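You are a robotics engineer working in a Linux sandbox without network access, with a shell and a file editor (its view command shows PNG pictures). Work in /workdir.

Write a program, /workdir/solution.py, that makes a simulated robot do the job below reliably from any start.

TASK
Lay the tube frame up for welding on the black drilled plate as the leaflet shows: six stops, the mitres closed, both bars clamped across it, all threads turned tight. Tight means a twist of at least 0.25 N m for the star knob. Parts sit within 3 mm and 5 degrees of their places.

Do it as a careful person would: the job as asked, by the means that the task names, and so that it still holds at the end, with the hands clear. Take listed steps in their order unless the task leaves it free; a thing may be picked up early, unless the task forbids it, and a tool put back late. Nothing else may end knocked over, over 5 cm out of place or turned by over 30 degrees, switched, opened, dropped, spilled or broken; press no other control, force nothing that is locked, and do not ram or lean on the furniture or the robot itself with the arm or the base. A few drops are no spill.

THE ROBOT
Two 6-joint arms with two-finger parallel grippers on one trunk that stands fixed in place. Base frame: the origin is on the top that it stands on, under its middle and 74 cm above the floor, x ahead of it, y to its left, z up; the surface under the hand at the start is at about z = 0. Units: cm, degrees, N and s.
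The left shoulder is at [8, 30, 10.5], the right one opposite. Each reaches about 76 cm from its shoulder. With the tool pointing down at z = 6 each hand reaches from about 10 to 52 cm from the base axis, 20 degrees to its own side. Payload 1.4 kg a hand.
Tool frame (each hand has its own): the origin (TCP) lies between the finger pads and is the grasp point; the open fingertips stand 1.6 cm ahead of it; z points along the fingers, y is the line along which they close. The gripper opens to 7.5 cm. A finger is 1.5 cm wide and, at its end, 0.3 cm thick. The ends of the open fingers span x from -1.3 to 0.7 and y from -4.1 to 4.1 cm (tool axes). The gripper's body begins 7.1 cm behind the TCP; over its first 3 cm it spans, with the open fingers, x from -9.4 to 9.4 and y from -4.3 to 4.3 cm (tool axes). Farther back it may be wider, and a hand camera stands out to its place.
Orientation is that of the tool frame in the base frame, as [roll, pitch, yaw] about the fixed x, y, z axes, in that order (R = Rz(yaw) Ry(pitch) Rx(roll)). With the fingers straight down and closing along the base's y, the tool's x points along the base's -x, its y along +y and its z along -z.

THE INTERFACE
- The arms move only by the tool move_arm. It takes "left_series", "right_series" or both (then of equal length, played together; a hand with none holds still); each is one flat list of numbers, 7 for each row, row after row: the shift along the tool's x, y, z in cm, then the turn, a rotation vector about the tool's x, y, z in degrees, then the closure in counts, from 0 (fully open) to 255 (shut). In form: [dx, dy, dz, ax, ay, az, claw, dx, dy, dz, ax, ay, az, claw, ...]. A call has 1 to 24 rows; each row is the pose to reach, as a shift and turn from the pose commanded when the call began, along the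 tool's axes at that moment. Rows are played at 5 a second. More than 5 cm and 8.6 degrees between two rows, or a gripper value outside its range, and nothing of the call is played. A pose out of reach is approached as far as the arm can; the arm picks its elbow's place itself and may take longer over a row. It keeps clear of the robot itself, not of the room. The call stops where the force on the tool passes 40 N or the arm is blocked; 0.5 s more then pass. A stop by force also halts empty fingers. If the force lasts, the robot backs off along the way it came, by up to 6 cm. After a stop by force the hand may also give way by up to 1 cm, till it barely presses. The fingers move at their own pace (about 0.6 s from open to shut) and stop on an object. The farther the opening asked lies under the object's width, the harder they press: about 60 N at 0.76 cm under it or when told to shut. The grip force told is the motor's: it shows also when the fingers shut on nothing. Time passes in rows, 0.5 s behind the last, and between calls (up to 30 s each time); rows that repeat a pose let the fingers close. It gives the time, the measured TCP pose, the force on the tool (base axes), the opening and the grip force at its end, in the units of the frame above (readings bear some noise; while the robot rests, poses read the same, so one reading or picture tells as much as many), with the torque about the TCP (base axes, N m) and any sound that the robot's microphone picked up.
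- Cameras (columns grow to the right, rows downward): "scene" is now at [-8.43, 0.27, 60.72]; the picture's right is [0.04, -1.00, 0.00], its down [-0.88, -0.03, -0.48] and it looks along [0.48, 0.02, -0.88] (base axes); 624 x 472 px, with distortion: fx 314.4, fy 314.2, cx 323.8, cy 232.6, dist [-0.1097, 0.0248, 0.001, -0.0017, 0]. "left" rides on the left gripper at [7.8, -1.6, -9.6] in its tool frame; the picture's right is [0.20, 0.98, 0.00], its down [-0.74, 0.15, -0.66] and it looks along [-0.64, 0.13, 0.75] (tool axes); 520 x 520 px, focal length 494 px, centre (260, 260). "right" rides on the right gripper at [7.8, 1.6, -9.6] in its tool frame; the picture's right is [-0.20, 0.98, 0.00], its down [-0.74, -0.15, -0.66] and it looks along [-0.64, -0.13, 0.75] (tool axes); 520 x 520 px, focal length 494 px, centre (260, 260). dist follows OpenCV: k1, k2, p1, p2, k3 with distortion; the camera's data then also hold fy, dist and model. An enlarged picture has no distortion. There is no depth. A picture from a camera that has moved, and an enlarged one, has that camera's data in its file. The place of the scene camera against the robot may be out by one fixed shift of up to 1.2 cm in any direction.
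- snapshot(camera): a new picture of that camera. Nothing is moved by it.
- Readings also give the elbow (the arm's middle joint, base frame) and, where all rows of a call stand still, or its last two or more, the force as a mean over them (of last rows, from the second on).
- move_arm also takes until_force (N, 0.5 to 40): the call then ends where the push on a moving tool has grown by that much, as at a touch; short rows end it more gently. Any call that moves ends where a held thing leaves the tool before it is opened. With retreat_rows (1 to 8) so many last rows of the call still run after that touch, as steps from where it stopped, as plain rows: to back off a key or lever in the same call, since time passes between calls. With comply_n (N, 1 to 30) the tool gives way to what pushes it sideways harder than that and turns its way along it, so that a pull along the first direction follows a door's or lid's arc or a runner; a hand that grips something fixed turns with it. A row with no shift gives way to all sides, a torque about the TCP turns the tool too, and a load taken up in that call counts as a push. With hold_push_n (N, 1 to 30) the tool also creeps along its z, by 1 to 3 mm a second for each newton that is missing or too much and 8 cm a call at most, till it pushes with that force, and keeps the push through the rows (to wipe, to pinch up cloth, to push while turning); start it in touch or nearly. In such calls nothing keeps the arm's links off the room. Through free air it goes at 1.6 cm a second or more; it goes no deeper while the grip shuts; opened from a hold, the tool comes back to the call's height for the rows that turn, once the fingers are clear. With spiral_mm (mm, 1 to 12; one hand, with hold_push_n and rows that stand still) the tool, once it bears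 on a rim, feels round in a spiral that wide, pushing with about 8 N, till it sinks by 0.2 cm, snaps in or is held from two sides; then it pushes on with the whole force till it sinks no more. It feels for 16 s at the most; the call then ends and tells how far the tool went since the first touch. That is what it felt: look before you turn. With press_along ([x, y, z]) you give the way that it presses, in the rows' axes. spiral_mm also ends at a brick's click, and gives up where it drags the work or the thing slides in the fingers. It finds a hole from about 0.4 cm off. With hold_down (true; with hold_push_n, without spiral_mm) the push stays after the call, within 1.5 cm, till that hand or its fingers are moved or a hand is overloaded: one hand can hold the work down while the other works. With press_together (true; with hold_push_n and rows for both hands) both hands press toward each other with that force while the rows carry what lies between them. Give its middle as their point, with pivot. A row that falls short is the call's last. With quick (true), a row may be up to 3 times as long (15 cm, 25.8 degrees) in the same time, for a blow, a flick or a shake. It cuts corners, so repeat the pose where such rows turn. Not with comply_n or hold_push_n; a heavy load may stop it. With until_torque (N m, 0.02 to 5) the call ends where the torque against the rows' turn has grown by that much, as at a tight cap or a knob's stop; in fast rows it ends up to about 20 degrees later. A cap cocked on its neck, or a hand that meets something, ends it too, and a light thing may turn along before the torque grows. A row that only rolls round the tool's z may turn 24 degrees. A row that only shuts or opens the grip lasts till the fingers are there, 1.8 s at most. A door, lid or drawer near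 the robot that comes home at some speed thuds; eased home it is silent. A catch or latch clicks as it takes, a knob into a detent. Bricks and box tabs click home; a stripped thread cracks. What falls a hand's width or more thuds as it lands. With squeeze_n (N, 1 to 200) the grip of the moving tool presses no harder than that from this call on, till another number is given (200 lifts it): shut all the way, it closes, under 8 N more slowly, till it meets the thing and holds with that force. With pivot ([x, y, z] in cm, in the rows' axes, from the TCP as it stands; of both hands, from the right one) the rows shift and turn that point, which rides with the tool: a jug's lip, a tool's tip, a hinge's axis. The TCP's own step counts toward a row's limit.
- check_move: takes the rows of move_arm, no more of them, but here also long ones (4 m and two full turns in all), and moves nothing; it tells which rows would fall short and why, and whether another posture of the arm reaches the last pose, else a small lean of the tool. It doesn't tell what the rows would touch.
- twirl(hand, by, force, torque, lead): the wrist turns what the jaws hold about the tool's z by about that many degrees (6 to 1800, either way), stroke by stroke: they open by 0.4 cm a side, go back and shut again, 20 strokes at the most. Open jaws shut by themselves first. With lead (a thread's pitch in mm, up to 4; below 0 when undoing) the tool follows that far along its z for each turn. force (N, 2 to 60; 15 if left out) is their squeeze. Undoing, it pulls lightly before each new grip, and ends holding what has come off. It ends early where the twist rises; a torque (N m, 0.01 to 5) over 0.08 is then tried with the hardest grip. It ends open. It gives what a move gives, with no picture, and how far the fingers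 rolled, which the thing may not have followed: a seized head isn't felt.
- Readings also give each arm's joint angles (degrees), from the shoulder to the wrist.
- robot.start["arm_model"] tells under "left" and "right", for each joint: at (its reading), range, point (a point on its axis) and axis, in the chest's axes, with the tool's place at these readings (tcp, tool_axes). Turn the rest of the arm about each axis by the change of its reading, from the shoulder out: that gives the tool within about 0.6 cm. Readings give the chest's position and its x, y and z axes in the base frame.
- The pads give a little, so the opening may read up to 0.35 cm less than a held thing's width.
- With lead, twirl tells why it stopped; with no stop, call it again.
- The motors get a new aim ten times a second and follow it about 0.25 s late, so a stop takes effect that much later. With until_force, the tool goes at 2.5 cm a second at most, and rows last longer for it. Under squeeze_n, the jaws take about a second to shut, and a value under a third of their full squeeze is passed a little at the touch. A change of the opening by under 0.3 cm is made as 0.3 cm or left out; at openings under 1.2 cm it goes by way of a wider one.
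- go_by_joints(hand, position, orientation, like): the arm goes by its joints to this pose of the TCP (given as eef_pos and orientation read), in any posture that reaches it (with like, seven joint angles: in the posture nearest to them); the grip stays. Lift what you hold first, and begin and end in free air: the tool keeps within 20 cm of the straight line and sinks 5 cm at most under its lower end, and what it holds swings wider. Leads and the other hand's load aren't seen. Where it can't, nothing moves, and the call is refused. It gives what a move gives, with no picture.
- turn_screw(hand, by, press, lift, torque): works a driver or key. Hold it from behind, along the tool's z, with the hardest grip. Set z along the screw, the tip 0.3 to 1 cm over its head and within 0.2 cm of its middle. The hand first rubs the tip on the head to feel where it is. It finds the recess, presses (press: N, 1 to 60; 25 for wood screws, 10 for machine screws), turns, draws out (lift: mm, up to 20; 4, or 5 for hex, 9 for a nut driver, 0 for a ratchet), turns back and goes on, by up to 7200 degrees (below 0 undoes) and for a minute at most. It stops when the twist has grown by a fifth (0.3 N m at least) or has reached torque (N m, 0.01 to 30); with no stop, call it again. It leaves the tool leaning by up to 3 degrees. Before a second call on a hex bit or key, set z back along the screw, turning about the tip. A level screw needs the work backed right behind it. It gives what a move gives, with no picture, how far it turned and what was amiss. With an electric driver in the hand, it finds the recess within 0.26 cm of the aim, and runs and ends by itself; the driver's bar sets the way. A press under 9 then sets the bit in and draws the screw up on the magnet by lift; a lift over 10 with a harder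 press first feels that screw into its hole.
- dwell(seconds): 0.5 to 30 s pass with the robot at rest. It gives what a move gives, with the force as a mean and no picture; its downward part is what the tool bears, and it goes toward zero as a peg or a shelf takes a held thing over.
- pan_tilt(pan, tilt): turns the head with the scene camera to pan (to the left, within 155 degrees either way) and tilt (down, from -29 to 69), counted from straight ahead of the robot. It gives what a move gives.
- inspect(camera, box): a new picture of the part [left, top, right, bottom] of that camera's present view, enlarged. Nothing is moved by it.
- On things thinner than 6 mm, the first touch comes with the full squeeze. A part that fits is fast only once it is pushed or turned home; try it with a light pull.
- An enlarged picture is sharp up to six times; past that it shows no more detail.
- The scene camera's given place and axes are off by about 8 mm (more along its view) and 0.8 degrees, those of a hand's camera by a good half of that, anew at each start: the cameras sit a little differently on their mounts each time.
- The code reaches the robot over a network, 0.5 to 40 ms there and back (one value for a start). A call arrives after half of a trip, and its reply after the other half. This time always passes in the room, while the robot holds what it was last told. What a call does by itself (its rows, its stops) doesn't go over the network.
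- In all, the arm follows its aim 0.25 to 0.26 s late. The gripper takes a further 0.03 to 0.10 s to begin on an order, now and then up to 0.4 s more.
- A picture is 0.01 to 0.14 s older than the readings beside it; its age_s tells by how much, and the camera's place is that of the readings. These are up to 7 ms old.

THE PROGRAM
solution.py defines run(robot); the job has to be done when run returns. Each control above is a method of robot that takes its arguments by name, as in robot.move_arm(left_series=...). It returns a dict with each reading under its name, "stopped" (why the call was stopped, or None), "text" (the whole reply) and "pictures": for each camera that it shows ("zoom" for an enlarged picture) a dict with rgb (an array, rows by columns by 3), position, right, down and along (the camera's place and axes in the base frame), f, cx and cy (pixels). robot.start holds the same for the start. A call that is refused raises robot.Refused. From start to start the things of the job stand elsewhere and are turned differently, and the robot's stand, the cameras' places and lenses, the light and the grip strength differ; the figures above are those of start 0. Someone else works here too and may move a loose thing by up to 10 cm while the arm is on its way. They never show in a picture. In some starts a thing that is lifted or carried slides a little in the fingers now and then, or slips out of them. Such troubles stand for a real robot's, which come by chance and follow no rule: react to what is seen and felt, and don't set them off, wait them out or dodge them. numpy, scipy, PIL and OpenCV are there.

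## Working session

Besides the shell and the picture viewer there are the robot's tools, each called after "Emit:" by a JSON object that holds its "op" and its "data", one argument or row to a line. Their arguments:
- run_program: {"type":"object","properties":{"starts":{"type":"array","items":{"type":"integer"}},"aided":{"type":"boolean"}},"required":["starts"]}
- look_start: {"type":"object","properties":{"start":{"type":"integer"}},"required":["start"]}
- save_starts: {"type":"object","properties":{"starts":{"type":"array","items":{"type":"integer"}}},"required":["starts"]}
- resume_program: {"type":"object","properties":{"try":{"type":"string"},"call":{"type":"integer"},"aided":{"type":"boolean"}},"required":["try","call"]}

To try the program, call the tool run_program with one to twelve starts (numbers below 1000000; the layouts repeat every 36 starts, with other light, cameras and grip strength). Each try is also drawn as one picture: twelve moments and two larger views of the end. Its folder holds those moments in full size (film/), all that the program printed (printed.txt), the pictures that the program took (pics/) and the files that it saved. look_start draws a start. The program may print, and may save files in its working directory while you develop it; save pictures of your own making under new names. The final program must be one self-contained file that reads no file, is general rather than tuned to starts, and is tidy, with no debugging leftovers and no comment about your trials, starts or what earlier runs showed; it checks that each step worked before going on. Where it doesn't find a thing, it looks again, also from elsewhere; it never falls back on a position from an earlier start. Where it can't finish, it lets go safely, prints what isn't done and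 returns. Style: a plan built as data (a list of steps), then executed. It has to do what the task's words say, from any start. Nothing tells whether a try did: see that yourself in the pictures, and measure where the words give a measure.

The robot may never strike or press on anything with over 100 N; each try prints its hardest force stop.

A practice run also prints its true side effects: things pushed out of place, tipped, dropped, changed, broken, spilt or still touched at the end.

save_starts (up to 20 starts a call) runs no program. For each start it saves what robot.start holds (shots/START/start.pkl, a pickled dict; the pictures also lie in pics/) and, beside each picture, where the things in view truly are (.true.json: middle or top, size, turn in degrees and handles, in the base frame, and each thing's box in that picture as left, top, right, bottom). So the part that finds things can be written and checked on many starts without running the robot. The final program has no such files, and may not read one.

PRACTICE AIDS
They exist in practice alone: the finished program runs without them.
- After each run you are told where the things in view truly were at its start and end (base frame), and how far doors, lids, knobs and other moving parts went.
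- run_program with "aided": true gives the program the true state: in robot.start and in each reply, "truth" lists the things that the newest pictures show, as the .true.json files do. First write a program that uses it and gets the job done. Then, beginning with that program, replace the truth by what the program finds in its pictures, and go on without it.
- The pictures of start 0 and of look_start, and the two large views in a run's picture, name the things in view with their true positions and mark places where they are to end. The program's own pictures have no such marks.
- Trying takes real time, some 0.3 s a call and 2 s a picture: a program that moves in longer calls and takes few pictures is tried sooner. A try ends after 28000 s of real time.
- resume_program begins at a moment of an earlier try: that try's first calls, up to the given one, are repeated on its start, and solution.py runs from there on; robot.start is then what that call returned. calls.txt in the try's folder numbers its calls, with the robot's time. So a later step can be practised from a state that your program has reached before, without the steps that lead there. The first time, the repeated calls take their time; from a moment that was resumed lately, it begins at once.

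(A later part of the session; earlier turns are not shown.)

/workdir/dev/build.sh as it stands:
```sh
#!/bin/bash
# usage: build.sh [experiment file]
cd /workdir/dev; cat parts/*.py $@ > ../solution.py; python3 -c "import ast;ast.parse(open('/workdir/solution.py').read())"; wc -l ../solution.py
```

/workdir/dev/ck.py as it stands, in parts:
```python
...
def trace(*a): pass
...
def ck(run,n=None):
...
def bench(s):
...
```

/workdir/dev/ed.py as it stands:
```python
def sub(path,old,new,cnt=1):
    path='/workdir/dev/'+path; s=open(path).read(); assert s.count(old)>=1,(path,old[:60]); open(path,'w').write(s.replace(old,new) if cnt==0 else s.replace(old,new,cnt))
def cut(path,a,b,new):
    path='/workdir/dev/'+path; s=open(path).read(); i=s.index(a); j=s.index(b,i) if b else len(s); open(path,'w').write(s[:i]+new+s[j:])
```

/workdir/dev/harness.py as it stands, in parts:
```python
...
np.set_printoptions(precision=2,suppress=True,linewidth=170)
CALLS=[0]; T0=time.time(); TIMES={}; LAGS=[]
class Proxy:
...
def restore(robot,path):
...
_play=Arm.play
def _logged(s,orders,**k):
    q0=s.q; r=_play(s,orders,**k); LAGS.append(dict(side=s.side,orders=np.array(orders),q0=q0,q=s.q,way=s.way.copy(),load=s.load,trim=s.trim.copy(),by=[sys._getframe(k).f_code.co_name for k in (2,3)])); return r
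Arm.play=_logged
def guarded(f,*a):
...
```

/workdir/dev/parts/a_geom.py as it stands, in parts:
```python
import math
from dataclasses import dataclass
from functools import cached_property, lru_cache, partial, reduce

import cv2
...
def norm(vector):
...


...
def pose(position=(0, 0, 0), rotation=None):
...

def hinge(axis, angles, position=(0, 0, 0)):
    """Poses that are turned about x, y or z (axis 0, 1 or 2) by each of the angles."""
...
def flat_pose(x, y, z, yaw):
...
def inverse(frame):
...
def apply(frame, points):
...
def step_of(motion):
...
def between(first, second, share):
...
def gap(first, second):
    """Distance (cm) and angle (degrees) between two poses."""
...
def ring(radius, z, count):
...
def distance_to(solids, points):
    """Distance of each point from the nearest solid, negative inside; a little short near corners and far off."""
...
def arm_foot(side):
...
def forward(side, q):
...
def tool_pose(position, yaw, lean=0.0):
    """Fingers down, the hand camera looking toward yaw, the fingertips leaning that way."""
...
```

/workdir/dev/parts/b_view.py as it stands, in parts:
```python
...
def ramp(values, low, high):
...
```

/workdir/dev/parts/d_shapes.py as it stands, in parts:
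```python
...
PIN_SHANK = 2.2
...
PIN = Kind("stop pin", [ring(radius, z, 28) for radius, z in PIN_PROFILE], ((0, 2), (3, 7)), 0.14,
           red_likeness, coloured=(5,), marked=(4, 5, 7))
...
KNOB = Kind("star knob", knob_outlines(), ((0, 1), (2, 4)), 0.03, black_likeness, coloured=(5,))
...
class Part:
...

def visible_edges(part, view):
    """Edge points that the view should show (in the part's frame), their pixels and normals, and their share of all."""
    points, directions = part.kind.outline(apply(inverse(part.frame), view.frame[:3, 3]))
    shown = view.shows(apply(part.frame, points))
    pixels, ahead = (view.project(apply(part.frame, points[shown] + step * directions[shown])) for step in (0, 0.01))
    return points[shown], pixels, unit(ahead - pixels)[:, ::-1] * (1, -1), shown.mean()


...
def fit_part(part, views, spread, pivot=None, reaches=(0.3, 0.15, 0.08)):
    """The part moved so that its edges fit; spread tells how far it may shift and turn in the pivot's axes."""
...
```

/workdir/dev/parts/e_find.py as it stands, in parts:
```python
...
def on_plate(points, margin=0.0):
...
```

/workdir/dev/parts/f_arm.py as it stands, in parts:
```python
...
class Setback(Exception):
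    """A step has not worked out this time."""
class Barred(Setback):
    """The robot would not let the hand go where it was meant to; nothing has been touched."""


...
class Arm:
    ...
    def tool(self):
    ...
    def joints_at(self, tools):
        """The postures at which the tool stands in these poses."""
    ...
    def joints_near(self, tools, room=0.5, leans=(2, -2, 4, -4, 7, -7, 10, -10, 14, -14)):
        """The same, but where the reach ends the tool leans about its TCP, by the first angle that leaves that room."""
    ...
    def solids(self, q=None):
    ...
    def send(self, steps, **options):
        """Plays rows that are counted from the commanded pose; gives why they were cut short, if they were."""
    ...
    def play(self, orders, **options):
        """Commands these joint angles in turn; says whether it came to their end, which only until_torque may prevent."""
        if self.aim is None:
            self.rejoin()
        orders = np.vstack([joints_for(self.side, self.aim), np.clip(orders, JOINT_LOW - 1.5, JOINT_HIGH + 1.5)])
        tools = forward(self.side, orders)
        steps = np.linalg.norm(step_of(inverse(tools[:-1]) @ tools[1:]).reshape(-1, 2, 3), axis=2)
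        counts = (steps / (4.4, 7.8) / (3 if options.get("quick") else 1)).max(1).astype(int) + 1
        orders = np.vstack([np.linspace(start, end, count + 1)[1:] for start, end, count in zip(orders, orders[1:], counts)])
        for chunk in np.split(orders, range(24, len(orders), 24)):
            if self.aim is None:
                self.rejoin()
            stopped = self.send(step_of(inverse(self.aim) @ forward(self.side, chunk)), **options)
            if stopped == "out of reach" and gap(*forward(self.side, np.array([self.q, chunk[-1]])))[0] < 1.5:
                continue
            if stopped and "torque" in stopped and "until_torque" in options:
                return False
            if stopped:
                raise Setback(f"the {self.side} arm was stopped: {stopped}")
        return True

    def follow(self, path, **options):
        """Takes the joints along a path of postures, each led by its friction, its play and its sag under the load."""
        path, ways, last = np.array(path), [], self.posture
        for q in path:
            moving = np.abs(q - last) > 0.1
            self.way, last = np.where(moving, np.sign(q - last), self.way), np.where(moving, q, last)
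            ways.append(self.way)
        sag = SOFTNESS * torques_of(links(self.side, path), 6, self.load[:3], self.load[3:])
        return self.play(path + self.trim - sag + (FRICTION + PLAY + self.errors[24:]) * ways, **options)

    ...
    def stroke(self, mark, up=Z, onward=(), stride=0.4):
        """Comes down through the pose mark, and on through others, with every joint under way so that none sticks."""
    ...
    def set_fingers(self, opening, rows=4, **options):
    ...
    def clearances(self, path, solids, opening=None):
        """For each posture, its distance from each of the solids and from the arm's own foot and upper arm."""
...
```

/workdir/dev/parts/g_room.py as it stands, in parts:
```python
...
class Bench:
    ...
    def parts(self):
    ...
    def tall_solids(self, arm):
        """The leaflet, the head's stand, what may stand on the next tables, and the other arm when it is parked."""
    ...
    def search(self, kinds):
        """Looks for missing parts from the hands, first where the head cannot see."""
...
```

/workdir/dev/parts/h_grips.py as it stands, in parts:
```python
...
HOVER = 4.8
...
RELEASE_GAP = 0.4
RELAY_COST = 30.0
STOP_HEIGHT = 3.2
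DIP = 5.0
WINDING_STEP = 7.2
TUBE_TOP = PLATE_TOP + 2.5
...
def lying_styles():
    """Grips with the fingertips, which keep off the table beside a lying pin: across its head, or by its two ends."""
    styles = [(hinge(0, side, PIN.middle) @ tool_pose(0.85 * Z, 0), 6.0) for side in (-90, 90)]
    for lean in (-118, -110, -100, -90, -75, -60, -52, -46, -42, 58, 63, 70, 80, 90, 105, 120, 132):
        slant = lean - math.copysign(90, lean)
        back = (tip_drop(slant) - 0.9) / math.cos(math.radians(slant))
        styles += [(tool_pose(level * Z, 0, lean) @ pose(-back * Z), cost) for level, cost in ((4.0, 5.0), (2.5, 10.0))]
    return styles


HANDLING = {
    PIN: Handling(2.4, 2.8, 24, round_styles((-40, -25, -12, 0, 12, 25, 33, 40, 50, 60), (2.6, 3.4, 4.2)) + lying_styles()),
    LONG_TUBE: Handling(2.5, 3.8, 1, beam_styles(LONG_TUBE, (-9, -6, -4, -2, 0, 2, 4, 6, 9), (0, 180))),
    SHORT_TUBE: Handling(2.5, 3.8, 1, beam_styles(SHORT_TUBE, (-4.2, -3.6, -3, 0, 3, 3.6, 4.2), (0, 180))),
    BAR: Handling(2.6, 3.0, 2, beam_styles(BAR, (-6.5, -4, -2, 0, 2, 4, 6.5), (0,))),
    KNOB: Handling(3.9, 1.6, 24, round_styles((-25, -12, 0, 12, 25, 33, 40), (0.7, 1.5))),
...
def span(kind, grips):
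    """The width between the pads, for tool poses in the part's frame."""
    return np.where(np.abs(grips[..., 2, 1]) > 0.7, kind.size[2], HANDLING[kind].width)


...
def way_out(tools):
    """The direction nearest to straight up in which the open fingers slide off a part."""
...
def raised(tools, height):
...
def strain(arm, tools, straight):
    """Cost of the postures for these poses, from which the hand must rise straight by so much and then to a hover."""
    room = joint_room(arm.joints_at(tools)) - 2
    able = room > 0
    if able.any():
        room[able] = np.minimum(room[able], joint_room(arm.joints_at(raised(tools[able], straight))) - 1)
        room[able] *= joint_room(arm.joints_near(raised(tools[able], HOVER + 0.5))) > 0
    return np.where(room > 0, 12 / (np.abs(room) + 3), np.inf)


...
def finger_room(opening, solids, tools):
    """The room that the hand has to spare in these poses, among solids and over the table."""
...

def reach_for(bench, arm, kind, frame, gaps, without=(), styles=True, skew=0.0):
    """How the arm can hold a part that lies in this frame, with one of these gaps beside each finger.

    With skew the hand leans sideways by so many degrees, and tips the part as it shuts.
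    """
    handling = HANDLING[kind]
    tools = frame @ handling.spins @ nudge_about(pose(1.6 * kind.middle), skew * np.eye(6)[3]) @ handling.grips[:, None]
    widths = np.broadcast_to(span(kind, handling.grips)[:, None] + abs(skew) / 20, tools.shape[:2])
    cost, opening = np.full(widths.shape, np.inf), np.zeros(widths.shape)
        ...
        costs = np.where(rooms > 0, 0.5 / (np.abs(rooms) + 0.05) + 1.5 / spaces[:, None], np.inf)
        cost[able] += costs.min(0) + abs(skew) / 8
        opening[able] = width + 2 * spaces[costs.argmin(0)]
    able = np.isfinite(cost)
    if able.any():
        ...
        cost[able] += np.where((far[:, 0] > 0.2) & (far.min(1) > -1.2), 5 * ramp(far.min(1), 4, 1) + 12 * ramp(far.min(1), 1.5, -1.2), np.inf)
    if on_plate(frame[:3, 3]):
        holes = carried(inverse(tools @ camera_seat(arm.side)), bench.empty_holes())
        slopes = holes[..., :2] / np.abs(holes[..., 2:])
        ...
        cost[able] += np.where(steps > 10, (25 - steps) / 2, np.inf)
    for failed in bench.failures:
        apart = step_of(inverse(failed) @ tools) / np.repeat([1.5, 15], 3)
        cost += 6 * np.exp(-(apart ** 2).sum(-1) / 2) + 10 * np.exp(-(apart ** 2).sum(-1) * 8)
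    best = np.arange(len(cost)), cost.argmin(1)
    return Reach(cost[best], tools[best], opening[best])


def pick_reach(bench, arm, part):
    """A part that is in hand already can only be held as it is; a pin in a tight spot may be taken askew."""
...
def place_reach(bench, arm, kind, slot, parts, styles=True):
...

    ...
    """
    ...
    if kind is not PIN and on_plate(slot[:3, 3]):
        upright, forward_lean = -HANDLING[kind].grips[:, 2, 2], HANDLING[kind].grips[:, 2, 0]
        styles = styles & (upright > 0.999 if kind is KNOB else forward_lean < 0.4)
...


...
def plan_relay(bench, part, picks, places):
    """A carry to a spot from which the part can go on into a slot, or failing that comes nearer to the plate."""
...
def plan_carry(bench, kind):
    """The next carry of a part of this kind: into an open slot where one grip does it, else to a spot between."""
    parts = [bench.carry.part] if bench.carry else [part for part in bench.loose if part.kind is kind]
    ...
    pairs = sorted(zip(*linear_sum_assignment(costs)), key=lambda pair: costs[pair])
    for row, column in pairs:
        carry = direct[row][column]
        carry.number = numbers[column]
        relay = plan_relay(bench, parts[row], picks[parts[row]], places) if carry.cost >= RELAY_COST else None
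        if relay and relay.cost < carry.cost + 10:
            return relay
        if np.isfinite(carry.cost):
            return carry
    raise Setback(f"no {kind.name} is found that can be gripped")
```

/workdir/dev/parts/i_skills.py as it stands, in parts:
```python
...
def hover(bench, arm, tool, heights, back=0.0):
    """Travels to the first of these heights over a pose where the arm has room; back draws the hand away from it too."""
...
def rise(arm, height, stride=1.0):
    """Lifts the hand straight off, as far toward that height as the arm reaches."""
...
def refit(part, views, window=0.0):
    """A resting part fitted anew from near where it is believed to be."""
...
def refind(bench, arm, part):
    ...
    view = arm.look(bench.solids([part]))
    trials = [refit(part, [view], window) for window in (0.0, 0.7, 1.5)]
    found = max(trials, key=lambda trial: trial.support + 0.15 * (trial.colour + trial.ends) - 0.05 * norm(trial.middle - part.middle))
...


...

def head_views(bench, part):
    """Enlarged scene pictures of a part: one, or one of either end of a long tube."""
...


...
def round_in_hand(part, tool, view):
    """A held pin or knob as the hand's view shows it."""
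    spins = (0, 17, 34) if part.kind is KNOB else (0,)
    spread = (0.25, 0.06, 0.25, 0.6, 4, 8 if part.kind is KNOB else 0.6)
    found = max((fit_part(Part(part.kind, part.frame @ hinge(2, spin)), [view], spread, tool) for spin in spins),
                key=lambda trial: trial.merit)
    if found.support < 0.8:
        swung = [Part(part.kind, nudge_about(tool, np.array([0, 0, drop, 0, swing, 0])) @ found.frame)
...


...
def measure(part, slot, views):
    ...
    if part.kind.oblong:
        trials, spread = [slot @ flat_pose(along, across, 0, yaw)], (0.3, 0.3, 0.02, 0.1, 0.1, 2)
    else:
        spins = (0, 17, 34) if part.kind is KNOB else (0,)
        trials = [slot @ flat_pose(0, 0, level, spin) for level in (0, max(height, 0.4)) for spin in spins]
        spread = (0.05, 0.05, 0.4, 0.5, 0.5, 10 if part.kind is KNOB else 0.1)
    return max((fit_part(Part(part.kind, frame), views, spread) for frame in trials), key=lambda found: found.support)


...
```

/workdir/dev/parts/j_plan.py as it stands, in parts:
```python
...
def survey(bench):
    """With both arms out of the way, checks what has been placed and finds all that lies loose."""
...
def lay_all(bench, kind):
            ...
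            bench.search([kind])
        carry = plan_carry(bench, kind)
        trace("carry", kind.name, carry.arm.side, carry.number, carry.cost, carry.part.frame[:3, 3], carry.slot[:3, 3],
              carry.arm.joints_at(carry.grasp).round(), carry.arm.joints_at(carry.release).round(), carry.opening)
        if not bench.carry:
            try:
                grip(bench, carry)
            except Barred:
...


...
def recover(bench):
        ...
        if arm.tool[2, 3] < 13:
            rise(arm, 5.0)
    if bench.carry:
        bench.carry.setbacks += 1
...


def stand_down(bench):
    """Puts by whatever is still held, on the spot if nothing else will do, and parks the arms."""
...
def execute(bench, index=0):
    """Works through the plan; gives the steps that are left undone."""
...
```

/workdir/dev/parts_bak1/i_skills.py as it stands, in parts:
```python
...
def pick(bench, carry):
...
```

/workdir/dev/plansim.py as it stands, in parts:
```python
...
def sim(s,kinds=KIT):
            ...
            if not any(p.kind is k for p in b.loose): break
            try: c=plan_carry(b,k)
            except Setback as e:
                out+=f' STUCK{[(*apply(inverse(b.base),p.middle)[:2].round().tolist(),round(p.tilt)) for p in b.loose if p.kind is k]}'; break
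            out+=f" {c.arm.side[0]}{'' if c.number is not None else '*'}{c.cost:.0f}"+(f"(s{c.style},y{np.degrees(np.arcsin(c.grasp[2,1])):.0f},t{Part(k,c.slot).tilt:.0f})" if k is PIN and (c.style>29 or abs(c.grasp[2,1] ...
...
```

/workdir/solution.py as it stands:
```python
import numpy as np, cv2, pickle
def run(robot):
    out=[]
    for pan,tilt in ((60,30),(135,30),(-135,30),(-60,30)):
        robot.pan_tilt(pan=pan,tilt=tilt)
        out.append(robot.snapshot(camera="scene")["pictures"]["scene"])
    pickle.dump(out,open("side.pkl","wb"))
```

```bash
cd /workdir/dev; cp -r parts parts_bak5; python3 - <<'E'
from ed import *
sub('parts/h_grips.py',"-HANDLING[kind].grips[:, 2, 2], HANDLING[kind].grips[:, 2, 0]","-HANDLING[kind].grips[:, 2, 2], -HANDLING[kind].grips[:, 2, 0]")
sub('parts/a_geom.py',"import math\n","import math\nimport re\nfrom contextlib import suppress\n")
# spins helper
sub('parts/d_shapes.py',"def visible_edges(","""def spins_of(part):
    \"\"\"The part as it is, and a star knob also turned by a third and two thirds of a lobe.\"\"\"
    return [Part(part.kind, part.frame @ hinge(2, spin)) for spin in ((0, 17, 34) if part.kind is KNOB else (0,))]


def visible_edges(""")
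sub('parts/i_skills.py',"trials = [refit(part, [view], window) for window in (0.0, 0.7, 1.5)]","trials = [refit(trial, [view], window) for trial in spins_of(part) for window in (0.0, 0.7, 1.5)]")
sub('parts/i_skills.py',"""    spins = (0, 17, 34) if part.kind is KNOB else (0,)
    spread = (0.25, 0.06, 0.25, 0.6, 4, 8 if part.kind is KNOB else 0.6)
    found = max((fit_part(Part(part.kind, part.frame @ hinge(2, spin)), [view], spread, tool) for spin in spins),
                key=lambda trial: trial.merit)
""","""    spread = (0.25, 0.06, 0.25, 0.6, 4, 8 if part.kind is KNOB else 0.6)
    found = max((fit_part(trial, [view], spread, tool) for trial in spins_of(part)), key=lambda trial: trial.merit)
""")
sub('parts/i_skills.py',"""        trials, spread = [slot @ flat_pose(along, across, 0, yaw)], (0.3, 0.3, 0.02, 0.1, 0.1, 2)
    else:
        spins = (0, 17, 34) if part.kind is KNOB else (0,)
        trials = [slot @ flat_pose(0, 0, level, spin) for level in (0, max(height, 0.4)) for spin in spins]
        spread = (0.05, 0.05, 0.4, 0.5, 0.5, 10 if part.kind is KNOB else 0.1)
    return max((fit_part(Part(part.kind, frame), views, spread) for frame in trials), key=lambda found: found.support)
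""","""        return fit_part(Part(part.kind, slot @ flat_pose(along, across, 0, yaw)), views, (0.3, 0.3, 0.02, 0.1, 0.1, 2))
    spread = (0.05, 0.05, 0.4, 0.5, 0.5, 10 if part.kind is KNOB else 0.1)
    return max((fit_part(trial, views, spread) for level in (0, max(height, 0.4))
                for trial in spins_of(Part(part.kind, slot @ pose(level * Z)))), key=lambda found: found.support)
""")
# play
cut('parts/f_arm.py',"        for chunk in np.split(orders, range(24, len(orders), 24)):","    def follow(","""        stopped = self.send(step_of(inverse(self.aim) @ forward(self.side, orders[:24])), **options)
        played = 24
        if stopped == "out of reach":
            played = int(re.search(r"can: row (\\d+)|$", self.reply["text"])[1] or min(24, len(orders)))
            if gap(*forward(self.side, np.array([self.q, orders[played - 1]])))[0] > 2.0:
                raise Barred(f"the {self.side} hand cannot get to a pose on its way")
        elif stopped and "torque" in stopped and "until_torque" in options:
            return False
        elif stopped:
            raise Setback(f"the {self.side} arm was stopped: {stopped}")
        return len(orders) <= played or self.play(orders[played:], **options)

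""")
sub('parts/f_arm.py',"would not let the hand go where it was meant to; nothing has been touched.","would not let the hand go where it was meant to.")
sub('parts/j_plan.py',"""            rise(arm, 5.0)
""","""            with suppress(Barred):
                rise(arm, 5.0)
""")
# shank grip
sub('parts/h_grips.py',"for level, cost in ((4.0, 5.0), (2.5, 10.0))]","\n                   for level, cost in ((4.0, 5.0), (2.5, 10.0), (0.9, 15.0))]")
sub('parts/h_grips.py',"cost) \n","cost)\n")
sub('parts/h_grips.py',"across its head, or by its two ends.","across its head or shank, or by its ends.")
sub('parts/h_grips.py',"""    return np.where(np.abs(grips[..., 2, 1]) > 0.7, kind.size[2], HANDLING[kind].width)""","""    by_shank = (grips[..., 2, 3] + 0.7 * grips[..., 2, 2] < PIN_SHANK - 0.5) & (kind is PIN)
    return np.where(np.abs(grips[..., 2, 1]) > 0.7, kind.size[2], np.where(by_shank, SHANK_WIDTH, HANDLING[kind].width))""")
sub('parts/h_grips.py',"STOP_HEIGHT = 3.2\n","STOP_HEIGHT = 3.2\nSHANK_WIDTH = 1.56\n")
E
sed -n '/def play/,/def follow/p' parts/f_arm.py; sed -n '/def lying_styles/,/^HANDLING/p' parts/h_grips.py
export OMP_NUM_THREADS=1; python3 - <<'E'
from ck import *
np.set_printoptions(precision=2,suppress=True,linewidth=170)
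b=ck('034_start3',193)
for a in b.arms.values(): a.other=None
print(span(PIN,HANDLING[PIN].grips))
p=[p for p in b.loose if p.kind is PIN][0]
for a in b.arms.values():
    r=pick_reach(b,a,p)
    for k in np.flatnonzero(np.isfinite(r.cost)):
        q=a.joints_at(r.tool[k]); print(a.side,k,r.cost[k].round(1),HANDLING[PIN].costs[k],q.round(),r.opening[k],[a.clearances(a.joints_near(raised(r.tool[k][None],h)),[TABLE],r.opening[k])[0,1:].round(1) for h in (0,4.1,7)])
c=plan_carry(b,PIN); print(c.cost,c.style,c.arm.side,c.slot[:3,3])
E
```

```text
    def play(self, orders, **options):
        """Commands these joint angles in turn; says whether it came to their end, which only until_torque may prevent."""
        if self.aim is None:
            self.rejoin()
        orders = np.vstack([joints_for(self.side, self.aim), np.clip(orders, JOINT_LOW - 1.5, JOINT_HIGH + 1.5)])
        tools = forward(self.side, orders)
        steps = np.linalg.norm(step_of(inverse(tools[:-1]) @ tools[1:]).reshape(-1, 2, 3), axis=2)
        counts = (steps / (4.4, 7.8) / (3 if options.get("quick") else 1)).max(1).astype(int) + 1
        orders = np.vstack([np.linspace(start, end, count + 1)[1:] for start, end, count in zip(orders, orders[1:], counts)])
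        stopped = self.send(step_of(inverse(self.aim) @ forward(self.side, orders[:24])), **options)
        played = 24
        if stopped == "out of reach":
            played = int(re.search(r"can: row (\d+)|$", self.reply["text"])[1] or min(24, len(orders)))
            if gap(*forward(self.side, np.array([self.q, orders[played - 1]])))[0] > 2.0:
                raise Barred(f"the {self.side} hand cannot get to a pose on its way")
        elif stopped and "torque" in stopped and "until_torque" in options:
            return False
        elif stopped:
            raise Setback(f"the {self.side} arm was stopped: {stopped}")
        return len(orders) <= played or self.play(orders[played:], **options)

    def follow(self, path, **options):
def lying_styles():
    """Grips with the fingertips, which keep off the table beside a lying pin: across its head or shank, or by its ends."""
    styles = [(hinge(0, side, PIN.middle) @ tool_pose(0.85 * Z, 0), 6.0) for side in (-90, 90)]
    for lean in (-118, -110, -100, -90, -75, -60, -52, -46, -42, 58, 63, 70, 80, 90, 105, 120, 132):
        slant = lean - math.copysign(90, lean)
        back = (tip_drop(slant) - 0.9) / math.cos(math.radians(slant))
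        styles += [(tool_pose(level * Z, 0, lean) @ pose(-back * Z), cost)
                   for level, cost in ((4.0, 5.0), (2.5, 10.0), (0.9, 15.0))]
    return styles


HANDLING = {
[2.4  2.4  2.4  2.4  2.4  2.4  2.4  2.4  2.4  2.4  2.4  2.4  2.4  2.4  2.4  2.4  2.4  2.4  2.4  2.4  2.4  2.4  2.4  2.4  2.4  2.4  2.4  2.4  2.4  2.4  5.4  5.4  2.4
 2.4  1.56 2.4  2.4  1.56 2.4  2.4  1.56 2.4  2.4  1.56 2.4  2.4  1.56 2.4  2.4  1.56 2.4  2.4  1.56 2.4  2.4  1.56 2.4  2.4  1.56 2.4  2.4  1.56 2.4  2.4  1.56 2.4
 2.4  1.56 2.4  2.4  1.56 2.4  2.4  1.56 2.4  2.4  1.56 2.4  2.4  1.56 2.4  2.4  1.56]
right 30 19.6 6.0 [-52. -20. 150.  62.   8. -32.] 7.5 [array([-1.2, -0.9], dtype=float32), array([-1.2, -1.8], dtype=float32), array([-1.2, -1.7], dtype=float32)]
64.70566861836411 30 right [-32.32  21.04   1.2 ]
```

```bash
cd /workdir/dev; python3 - <<'E'
from ed import *
# take the shank grip back
sub('parts/h_grips.py',"""cost)
                   for level, cost in ((4.0, 5.0), (2.5, 10.0), (0.9, 15.0))]""","cost) for level, cost in ((4.0, 5.0), (2.5, 10.0))]")
sub('parts/h_grips.py',"across its head or shank, or by its ends.","across its head, or by its two ends.")
sub('parts/h_grips.py',"""    by_shank = (grips[..., 2, 3] + 0.7 * grips[..., 2, 2] < PIN_SHANK - 0.5) & (kind is PIN)
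    return np.where(np.abs(grips[..., 2, 1]) > 0.7, kind.size[2], np.where(by_shank, SHANK_WIDTH, HANDLING[kind].width))""","""    return np.where(np.abs(grips[..., 2, 1]) > 0.7, kind.size[2], HANDLING[kind].width)""")
sub('parts/h_grips.py',"SHANK_WIDTH = 1.56\n","")
cut('parts/h_grips.py',"    if able.any():\n        far = np.min(","    if on_plate(frame[:3, 3]):\n        holes","""    if able.any():
        cost[able] += crowding(bench, arm, tools[able], np.median(opening[able])) + misgivings(bench, tools[able])
""")
cut('parts/h_grips.py',"    for failed in bench.failures:","    best = np.arange(len(cost))","")
sub('parts/h_grips.py',"def reach_for(",'''def crowding(bench, arm, tools, opening):
    """Cost of how near the arm comes to tall things and to itself, in these poses and over them."""
    far = np.min([arm.clearances(arm.joints_near(raised(tools, height)), bench.tall_solids(arm), opening)
                  for height in (0, HOVER)], 0)
    least = far.min(1)
    return np.where((far[:, 0] > 0.2) & (least > -1.2), 5 * ramp(least, 4, 1) + 12 * ramp(least, 1.5, -1.2), np.inf)


def misgivings(bench, tools):
    """Cost of how near these poses are to ones that have not worked out."""
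    apart = [((step_of(inverse(failed) @ tools) / np.repeat([1.5, 15], 3)) ** 2).sum(-1) for failed in bench.failures]
    return sum(6 * np.exp(-square / 2) + 10 * np.exp(-square * 8) for square in apart)


def reach_for(''')
sub('parts/h_grips.py',"RELAY_COST = 30.0\n","RELAY_COST = 30.0\nSHOVE_COST = 50.0\nSHOVE_LENGTH = 7.0\n")
cut('parts/h_grips.py','''    for row, column in pairs:''',None,'''    for row, column in pairs:
        if min(pick.cost.min() for pick in picks[parts[row]].values()) > SHOVE_COST:
            continue
        carry = direct[row][column]
        carry.number = numbers[column]
        relay = plan_relay(bench, parts[row], picks[parts[row]], places) if carry.cost >= RELAY_COST else None
        if relay and relay.cost < carry.cost + 10:
            return relay
        if np.isfinite(carry.cost):
            return carry
    return None


def plan_shoves(bench, arm, part):
    """Strokes in which the shut fingertips push a part out into the open: each with its cost, arm and two poses."""
    skin, others = apply(part.frame, part.kind.skin), bench.solids([part])
    tip = part.middle * (1, 1, 0) + (skin[:, 2].min() + 0.6) * Z
    hands = np.array([tool_pose(tip, yaw, lean) @ pose(-FINGER_TIP * Z)
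                      for yaw in range(0, 360, 15) for lean in (-25, -12, 0, 20, 40)])
    feet = apply(bench.base, [arm_foot(side) for side in SIDES])
    for way in ring(1, 0, 16):
        steps = np.arange(0, 16, 0.2)
        back = steps[(distance_to(part.solids, part.middle - np.outer(steps, way)) > 1.3).argmax()]
        rooms = [distance_to(others, skin + way * SHOVE_LENGTH * share).min() for share in (0.3, 0.6, 1)]
        starts, ends = (pose(way * step) @ hands for step in (-back, SHOVE_LENGTH + 0.9 - back))
        costs = strain(arm, starts, 1.5) + strain(arm, ends, 1.5) + misgivings(bench, starts)
        able = np.isfinite(costs) & (min(rooms) > 0.2)
        if able.any():
            room = np.minimum(finger_room(0.0, others + part.solids, starts[able]), finger_room(0.0, others, ends[able]))
            costs[able] += np.where(room > 0.2, crowding(bench, arm, starts[able], 0.1), np.inf)
            best = np.where(able, costs, np.inf).argmin()
            radius = np.linalg.norm(part.middle + way * SHOVE_LENGTH - feet, axis=1).min()
            yield costs[best] + 8 / rooms[-1] + 3 * max(0, 20 - radius), arm, starts[best], ends[best]
''')
sub('parts/h_grips.py','''into an open slot where one grip does it, else to a spot between."""''','''into an open slot where one grip does it, else to a spot between, if any."""''')
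sub('parts/i_skills.py',"def head_views(",'''def shove(bench, kind):
    """Pushes a part of this kind that no grip gets at to where one may."""
    shoves = [stroke for part in bench.loose if part.kind is kind and not bench.carry
              for arm in bench.arms.values() for stroke in plan_shoves(bench, arm, part) if np.isfinite(stroke[0])]
    if not shoves:
        raise Setback(f"no {kind.name} is found that can be brought to its place")
    cost, arm, start, end = min(shoves, key=lambda stroke: stroke[0])
    trace("shove", cost, arm.side, start[:3, 3], end[:3, 3], arm.joints_at(start).round())
    bench.failures.append(start)
    bench.use(arm)
    arm.set_fingers(0.0)
    hover(bench, arm, start, (HOVER,))
    arm.stroke(raised(start, 3.0), way_out(start), [start, end])
    rise(arm, 6.0)


def head_views(''')
sub('parts/j_plan.py','''        carry = plan_carry(bench, kind)
''','''        carry = plan_carry(bench, kind)
        if not carry:
            shove(bench, kind)
            survey(bench)
            continue
''')
sub('plansim.py',"""            try: c=plan_carry(b,k)
            except Setback as e:
""","""            c=plan_carry(b,k)
            if not c:
""")
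E
export OMP_NUM_THREADS=1; python3 - <<'E'
from ck import *
import time
np.set_printoptions(precision=2,suppress=True,linewidth=170)
b=ck('034_start3',193)
p=[p for p in b.loose if p.kind is PIN][0]
t=time.time()
for a in b.arms.values():
    for c,_,s,e in plan_shoves(b,a,p):
        q=a.joints_at(s); print(a.side,round(c,1),apply(inverse(b.base),s[:3,3]),apply(inverse(b.base),e[:3,3]),q.round(),[a.clearances(a.joints_near(raised(s[None],h)),[TABLE],0.1)[0,1:].round(1) for h in (0,4.8)])
print(time.time()-t)
E
```

```text
right inf [ 13.43 -35.35   2.05] [ 19.07 -29.81   2.05] [-16.  -3. 143.  64.  -7.  18.] [array([ 0.3, -2.5], dtype=float32), array([ 1.1, -2.1], dtype=float32)]
right 40.8 [ 14.29 -35.57   2.16] [ 17.37 -28.3    2.16] [-67. -23. 150.  62.   7. -34.] [array([-0.4, -0.6], dtype=float32), array([ 0.1, -0.3], dtype=float32)]
right 44.6 [ 15.36 -35.6    2.16] [ 15.43 -27.7    2.16] [-64. -22. 149.  61.   7. -38.] [array([ 0.2, -0.1], dtype=float32), array([0.7, 0.2], dtype=float32)]
right 79.5 [ 16.52 -35.61   2.16] [ 13.56 -28.28   2.16] [-54. -16. 146.  60.   7. -32.] [array([0.5, 0.6], dtype=float32), array([2.4, 1.4], dtype=float32)]
right inf [ 15.1  -30.09   2.05] [ 18.06 -37.41   2.05] [  1.  -0. 141.  65.   0.   3.] [array([ 0.2, -2.3], dtype=float32), array([ 1.6, -1.3], dtype=float32)]
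right inf [ 13.62 -30.11   2.05] [ 19.16 -35.75   2.05] [  1.  -4. 144.  65.   0.   3.] [array([ 0. , -3.1], dtype=float32), array([ 0.1, -2.2], dtype=float32)]
2.2957966327667236
```

```bash
cd /workdir/dev; cat > expB.py <<'E'
MOST_SETBACKS=4
PLAN[5:]=[]
def main(robot):
    b=restore(robot,'/workdir/runs/034_start3/ck_193.pkl')
    b.arms['left'].other,b.arms['right'].other=b.arms['right'],b.arms['left']
    print([s.aim for s in execute(b,4)]); stand_down(b)
def run(robot): guarded(main,robot)
E
./build.sh harness.py expB.py
```

```text
2642 ../solution.py
```

Emit:
{"op": "resume_program", "data": {
  "try": "034_start3",
  "call": 193,
  "aided": true
}}

```text
start 3: the program crashed; ended at 1143 s after 977 calls; force stops 0; side effects: none; picture: runs/036_start3/film.png
truly, at the start (base frame, cm): stop pin middle [15.4, -18.9, 2.7], turned 11.0 degrees; stop pin middle [30.6, -48.3, 2.7], turned -16.0 degrees; stop pin middle [18.4, -9.8, 2.7], turned -12.0 degrees; stop pin middle [26.2, -28.6, 2.7], turned -148.0 degrees; stop pin middle [48.5, -41.1, 2.7], turned -135.0 degrees; stop pin middle [14.6, -32.6, 1.2], turned 92.0 degrees; long mitred tube middle [37.0, 14.5, 1.3], turned -3.0 degrees; long mitred tube middle [32.9, 19.8, 1.3], turned -3.0 degrees; short mitred tube middle [38.1, 27.2, 1.3], turned 6.0 degrees; short mitred tube middle [32.3, 37.2, 1.3], turned 162.0 degrees; orange clamp bar middle [42.6, -58.5, 0.7], turned 94.0 degrees; orange clamp bar middle [16.8, -47.1, 0.7], turned -143.0 degrees; star knob middle [28.0, -61.1, 1.5], turned -27.0 degrees; star knob middle [37.1, -46.8, 1.5], turned -131.0 degrees
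truly, at the end (base frame, cm): stop pin middle [34.5, 6.0, 5.0], turned -4.0 degrees; stop pin middle [24.5, 1.0, 5.0], turned -17.0 degrees; stop pin middle [34.5, -24.0, 5.0], turned -73.0 degrees; stop pin middle [44.5, -19.0, 5.0], turned 62.0 degrees; stop pin middle [24.5, -19.0, 5.0], turned -61.0 degrees; stop pin middle [14.6, -32.6, 1.2], turned 92.0 degrees; long mitred tube middle [37.0, 14.5, 1.3], turned -3.0 degrees; long mitred tube middle [32.9, 19.8, 1.3], turned -3.0 degrees; short mitred tube middle [38.1, 27.2, 1.3], turned 6.0 degrees; short mitred tube middle [32.3, 37.2, 1.3], turned 162.0 degrees; orange clamp bar middle [42.6, -58.5, 0.7], turned 94.0 degrees; orange clamp bar middle [16.8, -47.1, 0.7], turned -143.0 degrees; star knob middle [37.1, -46.8, 1.5], turned -131.0 degrees
play(s,orders,**k); LAGS.append(dict(side=s.side,orders=np.array(orders),q0=q0,q=s.q,way=s.way.copy(),load=s.load,trim=s.trim.copy(),by=[sys._getframe(k).f_code.co_name for k in (2,3)])); return r
              ~~~~~^^^^^^^^^^^^^^
  File "solution.py", line 1155, in play
    return len(orders) <= played or self.play(orders[played:], **options)
                                    ~~~~~~~~~^^^^^^^^^^^^^^^^^^^^^^^^^^^^
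  File "solution.py", line 2620, in _logged
    q0=s.q; r=_play(s,orders,**k); LAGS.append(dict(side=s.side,orders=np.array(orders),q0=q0,q=s.q,way=s.way.copy(),load=s.load,trim=s.trim.copy(),by=[sys._getframe(k).f_code.co_name for k in (2,3)])); return r
              ~~~~~^^^^^^^^^^^^^^
  File "solution.py", line 1139, in play
    self.rejoin()
    ~~~~~~~~~~~^^
  File "solution.py", line 1116, in rejoin
    self.note(self.robot.go_by_joints(hand=self.side, position=self.aim[:3, 3].tolist(), orientation=angles.tolist(),
              ~~~~~~~~~~~~~~~~~~~~~~~^^^^^^^^^^^^^^^^^^^^^^^^^^^^^^^^^^^^^^^^^^^^^^^^^^^^^^^^^^^^^^^^^^^^^^^^^^^^^^^^
                                      like=list(self.reply[self.side + "_joint angles"])))
                                      ^^^^^^^^^^^^^^^^^^^^^^^^^^^^^^^^^^^^^^^^^^^^^^^^^^^
  File "solution.py", line 2579, in call
    t=time.time(); r=f(**kw); s.n+=1; CALLS[0]=s.n; e=TIMES.setdefault(name,[0,0.,0]); e[0]+=1; e[1]+=time.time()-t; e[2]+=len(kw.get('left_series') or kw.get('right_series') or [])//7
                     ~^^^^^^
    ~~~~~~~~~^^^^^^^^^^^^^^^^^^^^^^^^^^^^^^^^^^^^^^^^^^^^^^^^^^^^^^^^^^^^^^^^^^^^^^^^^^^^^^^^^^^^
    for chunk in iterable:
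                 ^^^^^^^^
    yield from _iterencode_dict(o, _current_indent_level)
    yield from chunks
    chunks = _iterencode_list(value, _current_indent_level)
RecursionError: maximum recursion depth exceeded
```

```bash
cd /workdir/runs; head -30 036_start3/trace.txt | cut -c1-260; head -c 600 036_start3/cks.txt; sed -n 190,215p 036_start3/calls.txt | tr '\n' ';'
```

```text
[193] STEP 4 set the six stops 378.10 420.70
[193] carry stop pin right None 65.00 [-17.21 -23.53   1.2 ] [-32.32  21.04   1.2 ] [-52. -20. 150.  62.   8. -32.] [ 89.  21. 104.  24.  11.  21.] 7.50
[196] TEXT move_arm ["right hand out of reach, approached as far as the arm can: row 7 (row 7: the arm would meet the robot's body; short by 0.5 cm and 5.0 degrees)"]
[198] TEXT move_arm ["right hand out of reach, approached as far as the arm can: row 1 (row 1: the arm would meet the robot's body; short by 0.6 cm and 5.0 degrees)"]
[200] TEXT move_arm ["right hand out of reach, approached as far as the arm can: row 1 (row 1: the arm would meet the robot's body; short by 0.6 cm and 5.0 degrees)"]
[202] TEXT move_arm ["right hand out of reach, approached as far as the arm can: row 1 (row 1: the arm would meet the robot's body; short by 0.6 cm and 5.0 degrees)"]
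[204] TEXT move_arm ["right hand out of reach, approached as far as the arm can: row 1 (row 1: the arm would meet the robot's body; short by 0.6 cm and 5.0 degrees)"]
[206] TEXT move_arm ["right hand out of reach, approached as far as the arm can: row 1 (row 1: the arm would meet the robot's body; short by 0.6 cm and 5.0 degrees)"]
[208] TEXT move_arm ["right hand out of reach, approached as far as the arm can: row 1 (row 1: the arm would meet the robot's body; short by 0.7 cm and 6.0 degrees)"]
[210] TEXT move_arm ["right hand out of reach, approached as far as the arm can: row 1 (row 1: the arm would meet the robot's body; short by 0.6 cm and 5.0 degrees)"]
[212] TEXT move_arm ["right hand out of reach, approached as far as the arm can: row 1 (row 1: the arm would meet the robot's body; short by 0.6 cm and 5.0 degrees)"]
[214] TEXT move_arm ["right hand out of reach, approached as far as the arm can: row 1 (row 1: the arm would meet the robot's body; short by 0.7 cm and 6.0 degrees)"]
[216] TEXT move_arm ["right hand out of reach, approached as far as the arm can: row 1 (row 1: the arm would meet the robot's body; short by 0.8 cm and 6.0 degrees)"]
[218] TEXT move_arm ["right hand out of reach, approached as far as the arm can: row 1 (row 1: the arm would meet the robot's body; short by 0.7 cm and 5.0 degrees)"]
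[220] TEXT move_arm ["right hand out of reach, approached as far as the arm can: row 1 (row 1: the arm would meet the robot's body; short by 0.7 cm and 5.0 degrees)"]
[222] TEXT move_arm ["right hand out of reach, approached as far as the arm can: row 1 (row 1: the arm would meet the robot's body; short by 0.7 cm and 6.0 degrees)"]
[224] TEXT move_arm ["right hand out of reach, approached as far as the arm can: row 1 (row 1: the arm would meet the robot's body; short by 0.6 cm and 5.0 degrees)"]
[226] TEXT move_arm ["right hand out of reach, approached as far as the arm can: row 1 (row 1: the arm would meet the robot's body; short by 0.6 cm and 5.0 degrees)"]
[228] TEXT move_arm ["right hand out of reach, approached as far as the arm can: row 1 (row 1: the arm would meet the robot's body; short by 0.6 cm and 5.0 degrees)"]
[230] TEXT move_arm ["right hand out of reach, approached as far as the arm can: row 1 (row 1: the arm would meet the robot's body; short by 0.6 cm and 5.0 degrees)"]
[232] TEXT move_arm ["right hand out of reach, approached as far as the arm can: row 1 (row 1: the arm would meet the robot's body; short by 0.6 cm and 5.0 degrees)"]
[234] TEXT move_arm ["right hand out of reach, approached as far as the arm can: row 1 (row 1: the arm would meet the robot's body; short by 0.6 cm and 5.0 degrees)"]
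[236] TEXT move_arm ["right hand out of reach, approached as far as the arm can: row 1 (row 1: the arm would meet the robot's body; short by 0.7 cm and 5.0 degrees)"]
[238] TEXT move_arm ["right hand out of reach, approached as far as the arm can: row 1 (row 1: the arm would meet the robot's body; short by 0.7 cm and 6.0 degrees)"]
[240] TEXT move_arm ["right hand out of reach, approached as far as the arm can: row 1 (row 1: the arm would meet the robot's body; short by 0.7 cm and 5.0 degrees)"]
[242] TEXT move_arm ["right hand out of reach, approached as far as the arm can: row 1 (row 1: the arm would meet the robot's body; short by 0.6 cm and 5.0 degrees)"]
[244] TEXT move_arm ["right hand out of reach, approached as far as the arm can: row 1 (row 1: the arm would meet the robot's body; short by 0.8 cm and 6.0 degrees)"]
[246] TEXT move_arm ["right hand out of reach, approached as far as the arm can: row 1 (row 1: the arm would meet the robot's body; short by 0.6 cm and 5.0 degrees)"]
[248] TEXT move_arm ["right hand out of reach, approached as far as the arm can: row 1 (row 1: the arm would meet the robot's body; short by 0.6 cm and 5.0 degrees)"]
[250] TEXT move_arm ["right hand out of reach, approached as far as the arm can: row 1 (row 1: the arm would meet the robot's body; short by 0.6 cm and 5.0 degrees)"]
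190 416.9 s move_arm;191 418.4 s move_arm;192 420.7 s move_arm;193 420.7 s snapshot;194 442.7 s move_arm;195 448.1 s move_arm;196 450.0 s move_arm;197 450.7 s go_by_joints;198 451.4 s move_arm;199 452.1 s go_by_joints;200 452.9 s move_arm;201 453.6 s go_by_joints;202 454.3 s move_arm;203 455.0 s go_by_joints;204 455.7 s move_arm;205 456.4 s go_by_joints;206 457.1 s move_arm;207 457.9 s go_by_joints;208 458.6 s move_arm;209 459.3 s go_by_joints;210 460.0 s move_arm;211 460.7 s go_by_joints;212 461.4 s move_arm;213 462.1 s go_by_joints;214 462.9 s move_arm;215 463.6 s go_by_joints;head: cannot open '036_start3/cks.txt' for reading: No such file or directory
```

```bash
cd /workdir/dev; python3 - <<'E'
from ed import *
cut('parts/f_arm.py',"        stopped = self.send(step_of(inverse(self.aim) @ forward(self.side, orders[:24]))","    def follow(","""        tools, played = forward(self.side, orders[:24]), 24
        stopped = self.send(step_of(inverse(self.aim) @ tools), **options)
        if stopped == "out of reach":
            misses = np.linalg.norm((tools - forward(self.side, self.q))[:, :3, 3], axis=1)
            played = 24 if misses[-1] < 1.5 else int(re.search(r"can: row (\\d+)|$", self.reply["text"])[1] or len(tools))
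            if misses[-1] >= 1.5 and (misses[played - 1] > 1.5 or not retries):
                raise Barred(f"the {self.side} hand cannot get to a pose on its way")
        elif stopped and "torque" in stopped and "until_torque" in options:
            return False
        elif stopped:
            raise Setback(f"the {self.side} arm was stopped: {stopped}")
        return len(orders) <= played or self.play(orders[played:], max(retries - bool(stopped), 0), **options)

""")
sub('parts/f_arm.py',"def play(self, orders, **options):","def play(self, orders, retries=2, **options):")
sub('parts/f_arm.py','''which only until_torque may prevent."""''','''which only until_torque may prevent.

        Where a row falls a little short, it goes on with the next.
        """''')
sub('harness.py',"def _logged(s,orders,**k):\n    q0=s.q; r=_play(s,orders,**k)","def _logged(s,orders,*a,**k):\n    q0=s.q; r=_play(s,orders,*a,**k)")
sub('harness.py',"            t=time.time(); r=f(**kw)","            if s.n>LIMIT[0]: raise SystemExit('call limit')\n            t=time.time(); r=f(**kw)")
sub('harness.py',"CALLS=[0];","LIMIT=[2000]; CALLS=[0];")
sub('expB.py',"PLAN[5:]=[]","PLAN[5:]=[]; LIMIT[0]=380")
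E
./build.sh harness.py expB.py
```

```text
2647 ../solution.py
```

Emit:
{"op": "resume_program", "data": {
  "try": "034_start3",
  "call": 193,
  "aided": true
}}

```text
start 3: the program ran to its end; ended at 629 s after 122 calls; force stops 0; side effects: none; picture: runs/037_start3/film.png
truly, at the start (base frame, cm): stop pin middle [15.4, -18.9, 2.7], turned 11.0 degrees; stop pin middle [30.6, -48.3, 2.7], turned -16.0 degrees; stop pin middle [18.4, -9.8, 2.7], turned -12.0 degrees; stop pin middle [26.2, -28.6, 2.7], turned -148.0 degrees; stop pin middle [48.5, -41.1, 2.7], turned -135.0 degrees; stop pin middle [14.6, -32.6, 1.2], turned 92.0 degrees; long mitred tube middle [37.0, 14.5, 1.3], turned -3.0 degrees; long mitred tube middle [32.9, 19.8, 1.3], turned -3.0 degrees; short mitred tube middle [38.1, 27.2, 1.3], turned 6.0 degrees; short mitred tube middle [32.3, 37.2, 1.3], turned 162.0 degrees; orange clamp bar middle [42.6, -58.5, 0.7], turned 94.0 degrees; orange clamp bar middle [16.8, -47.1, 0.7], turned -143.0 degrees; star knob middle [28.0, -61.1, 1.5], turned -27.0 degrees; star knob middle [37.1, -46.8, 1.5], turned -131.0 degrees
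truly, at the end (base frame, cm): stop pin middle [34.5, 6.0, 5.0], turned -4.0 degrees; stop pin middle [24.5, 1.0, 5.0], turned -17.0 degrees; stop pin middle [34.5, -24.0, 5.0], turned -73.0 degrees; stop pin middle [44.5, -19.0, 5.0], turned 62.0 degrees; stop pin middle [24.5, -19.0, 5.0], turned -61.0 degrees; stop pin middle [14.6, -32.6, 1.2], turned 92.0 degrees; long mitred tube middle [37.0, 14.5, 1.3], turned -3.0 degrees; long mitred tube middle [32.9, 19.8, 1.3], turned -3.0 degrees; short mitred tube middle [38.1, 27.2, 1.3], turned 6.0 degrees; short mitred tube middle [32.3, 37.2, 1.3], turned 162.0 degrees; orange clamp bar middle [42.6, -58.5, 0.7], turned 94.0 degrees; orange clamp bar middle [16.8, -47.1, 0.7], turned -143.0 degrees; star knob middle [28.0, -61.1, 1.5], turned -27.0 degrees; star knob middle [37.1, -46.8, 1.5], turned -131.0 degrees
While trying to set the six stops: the right hand cannot get to a pose on its way
While trying to set the six stops: the right hand cannot get to a pose on its way
While trying to set the six stops: the right hand cannot get to a pose on its way
While trying to set the six stops: the right hand cannot get to a pose on its way
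['set the six stops']
356s cpu 96 [('move', 52, 185, 637), ('go_b', 19, 15, 0), ('insp', 51, 63, 0)]
```

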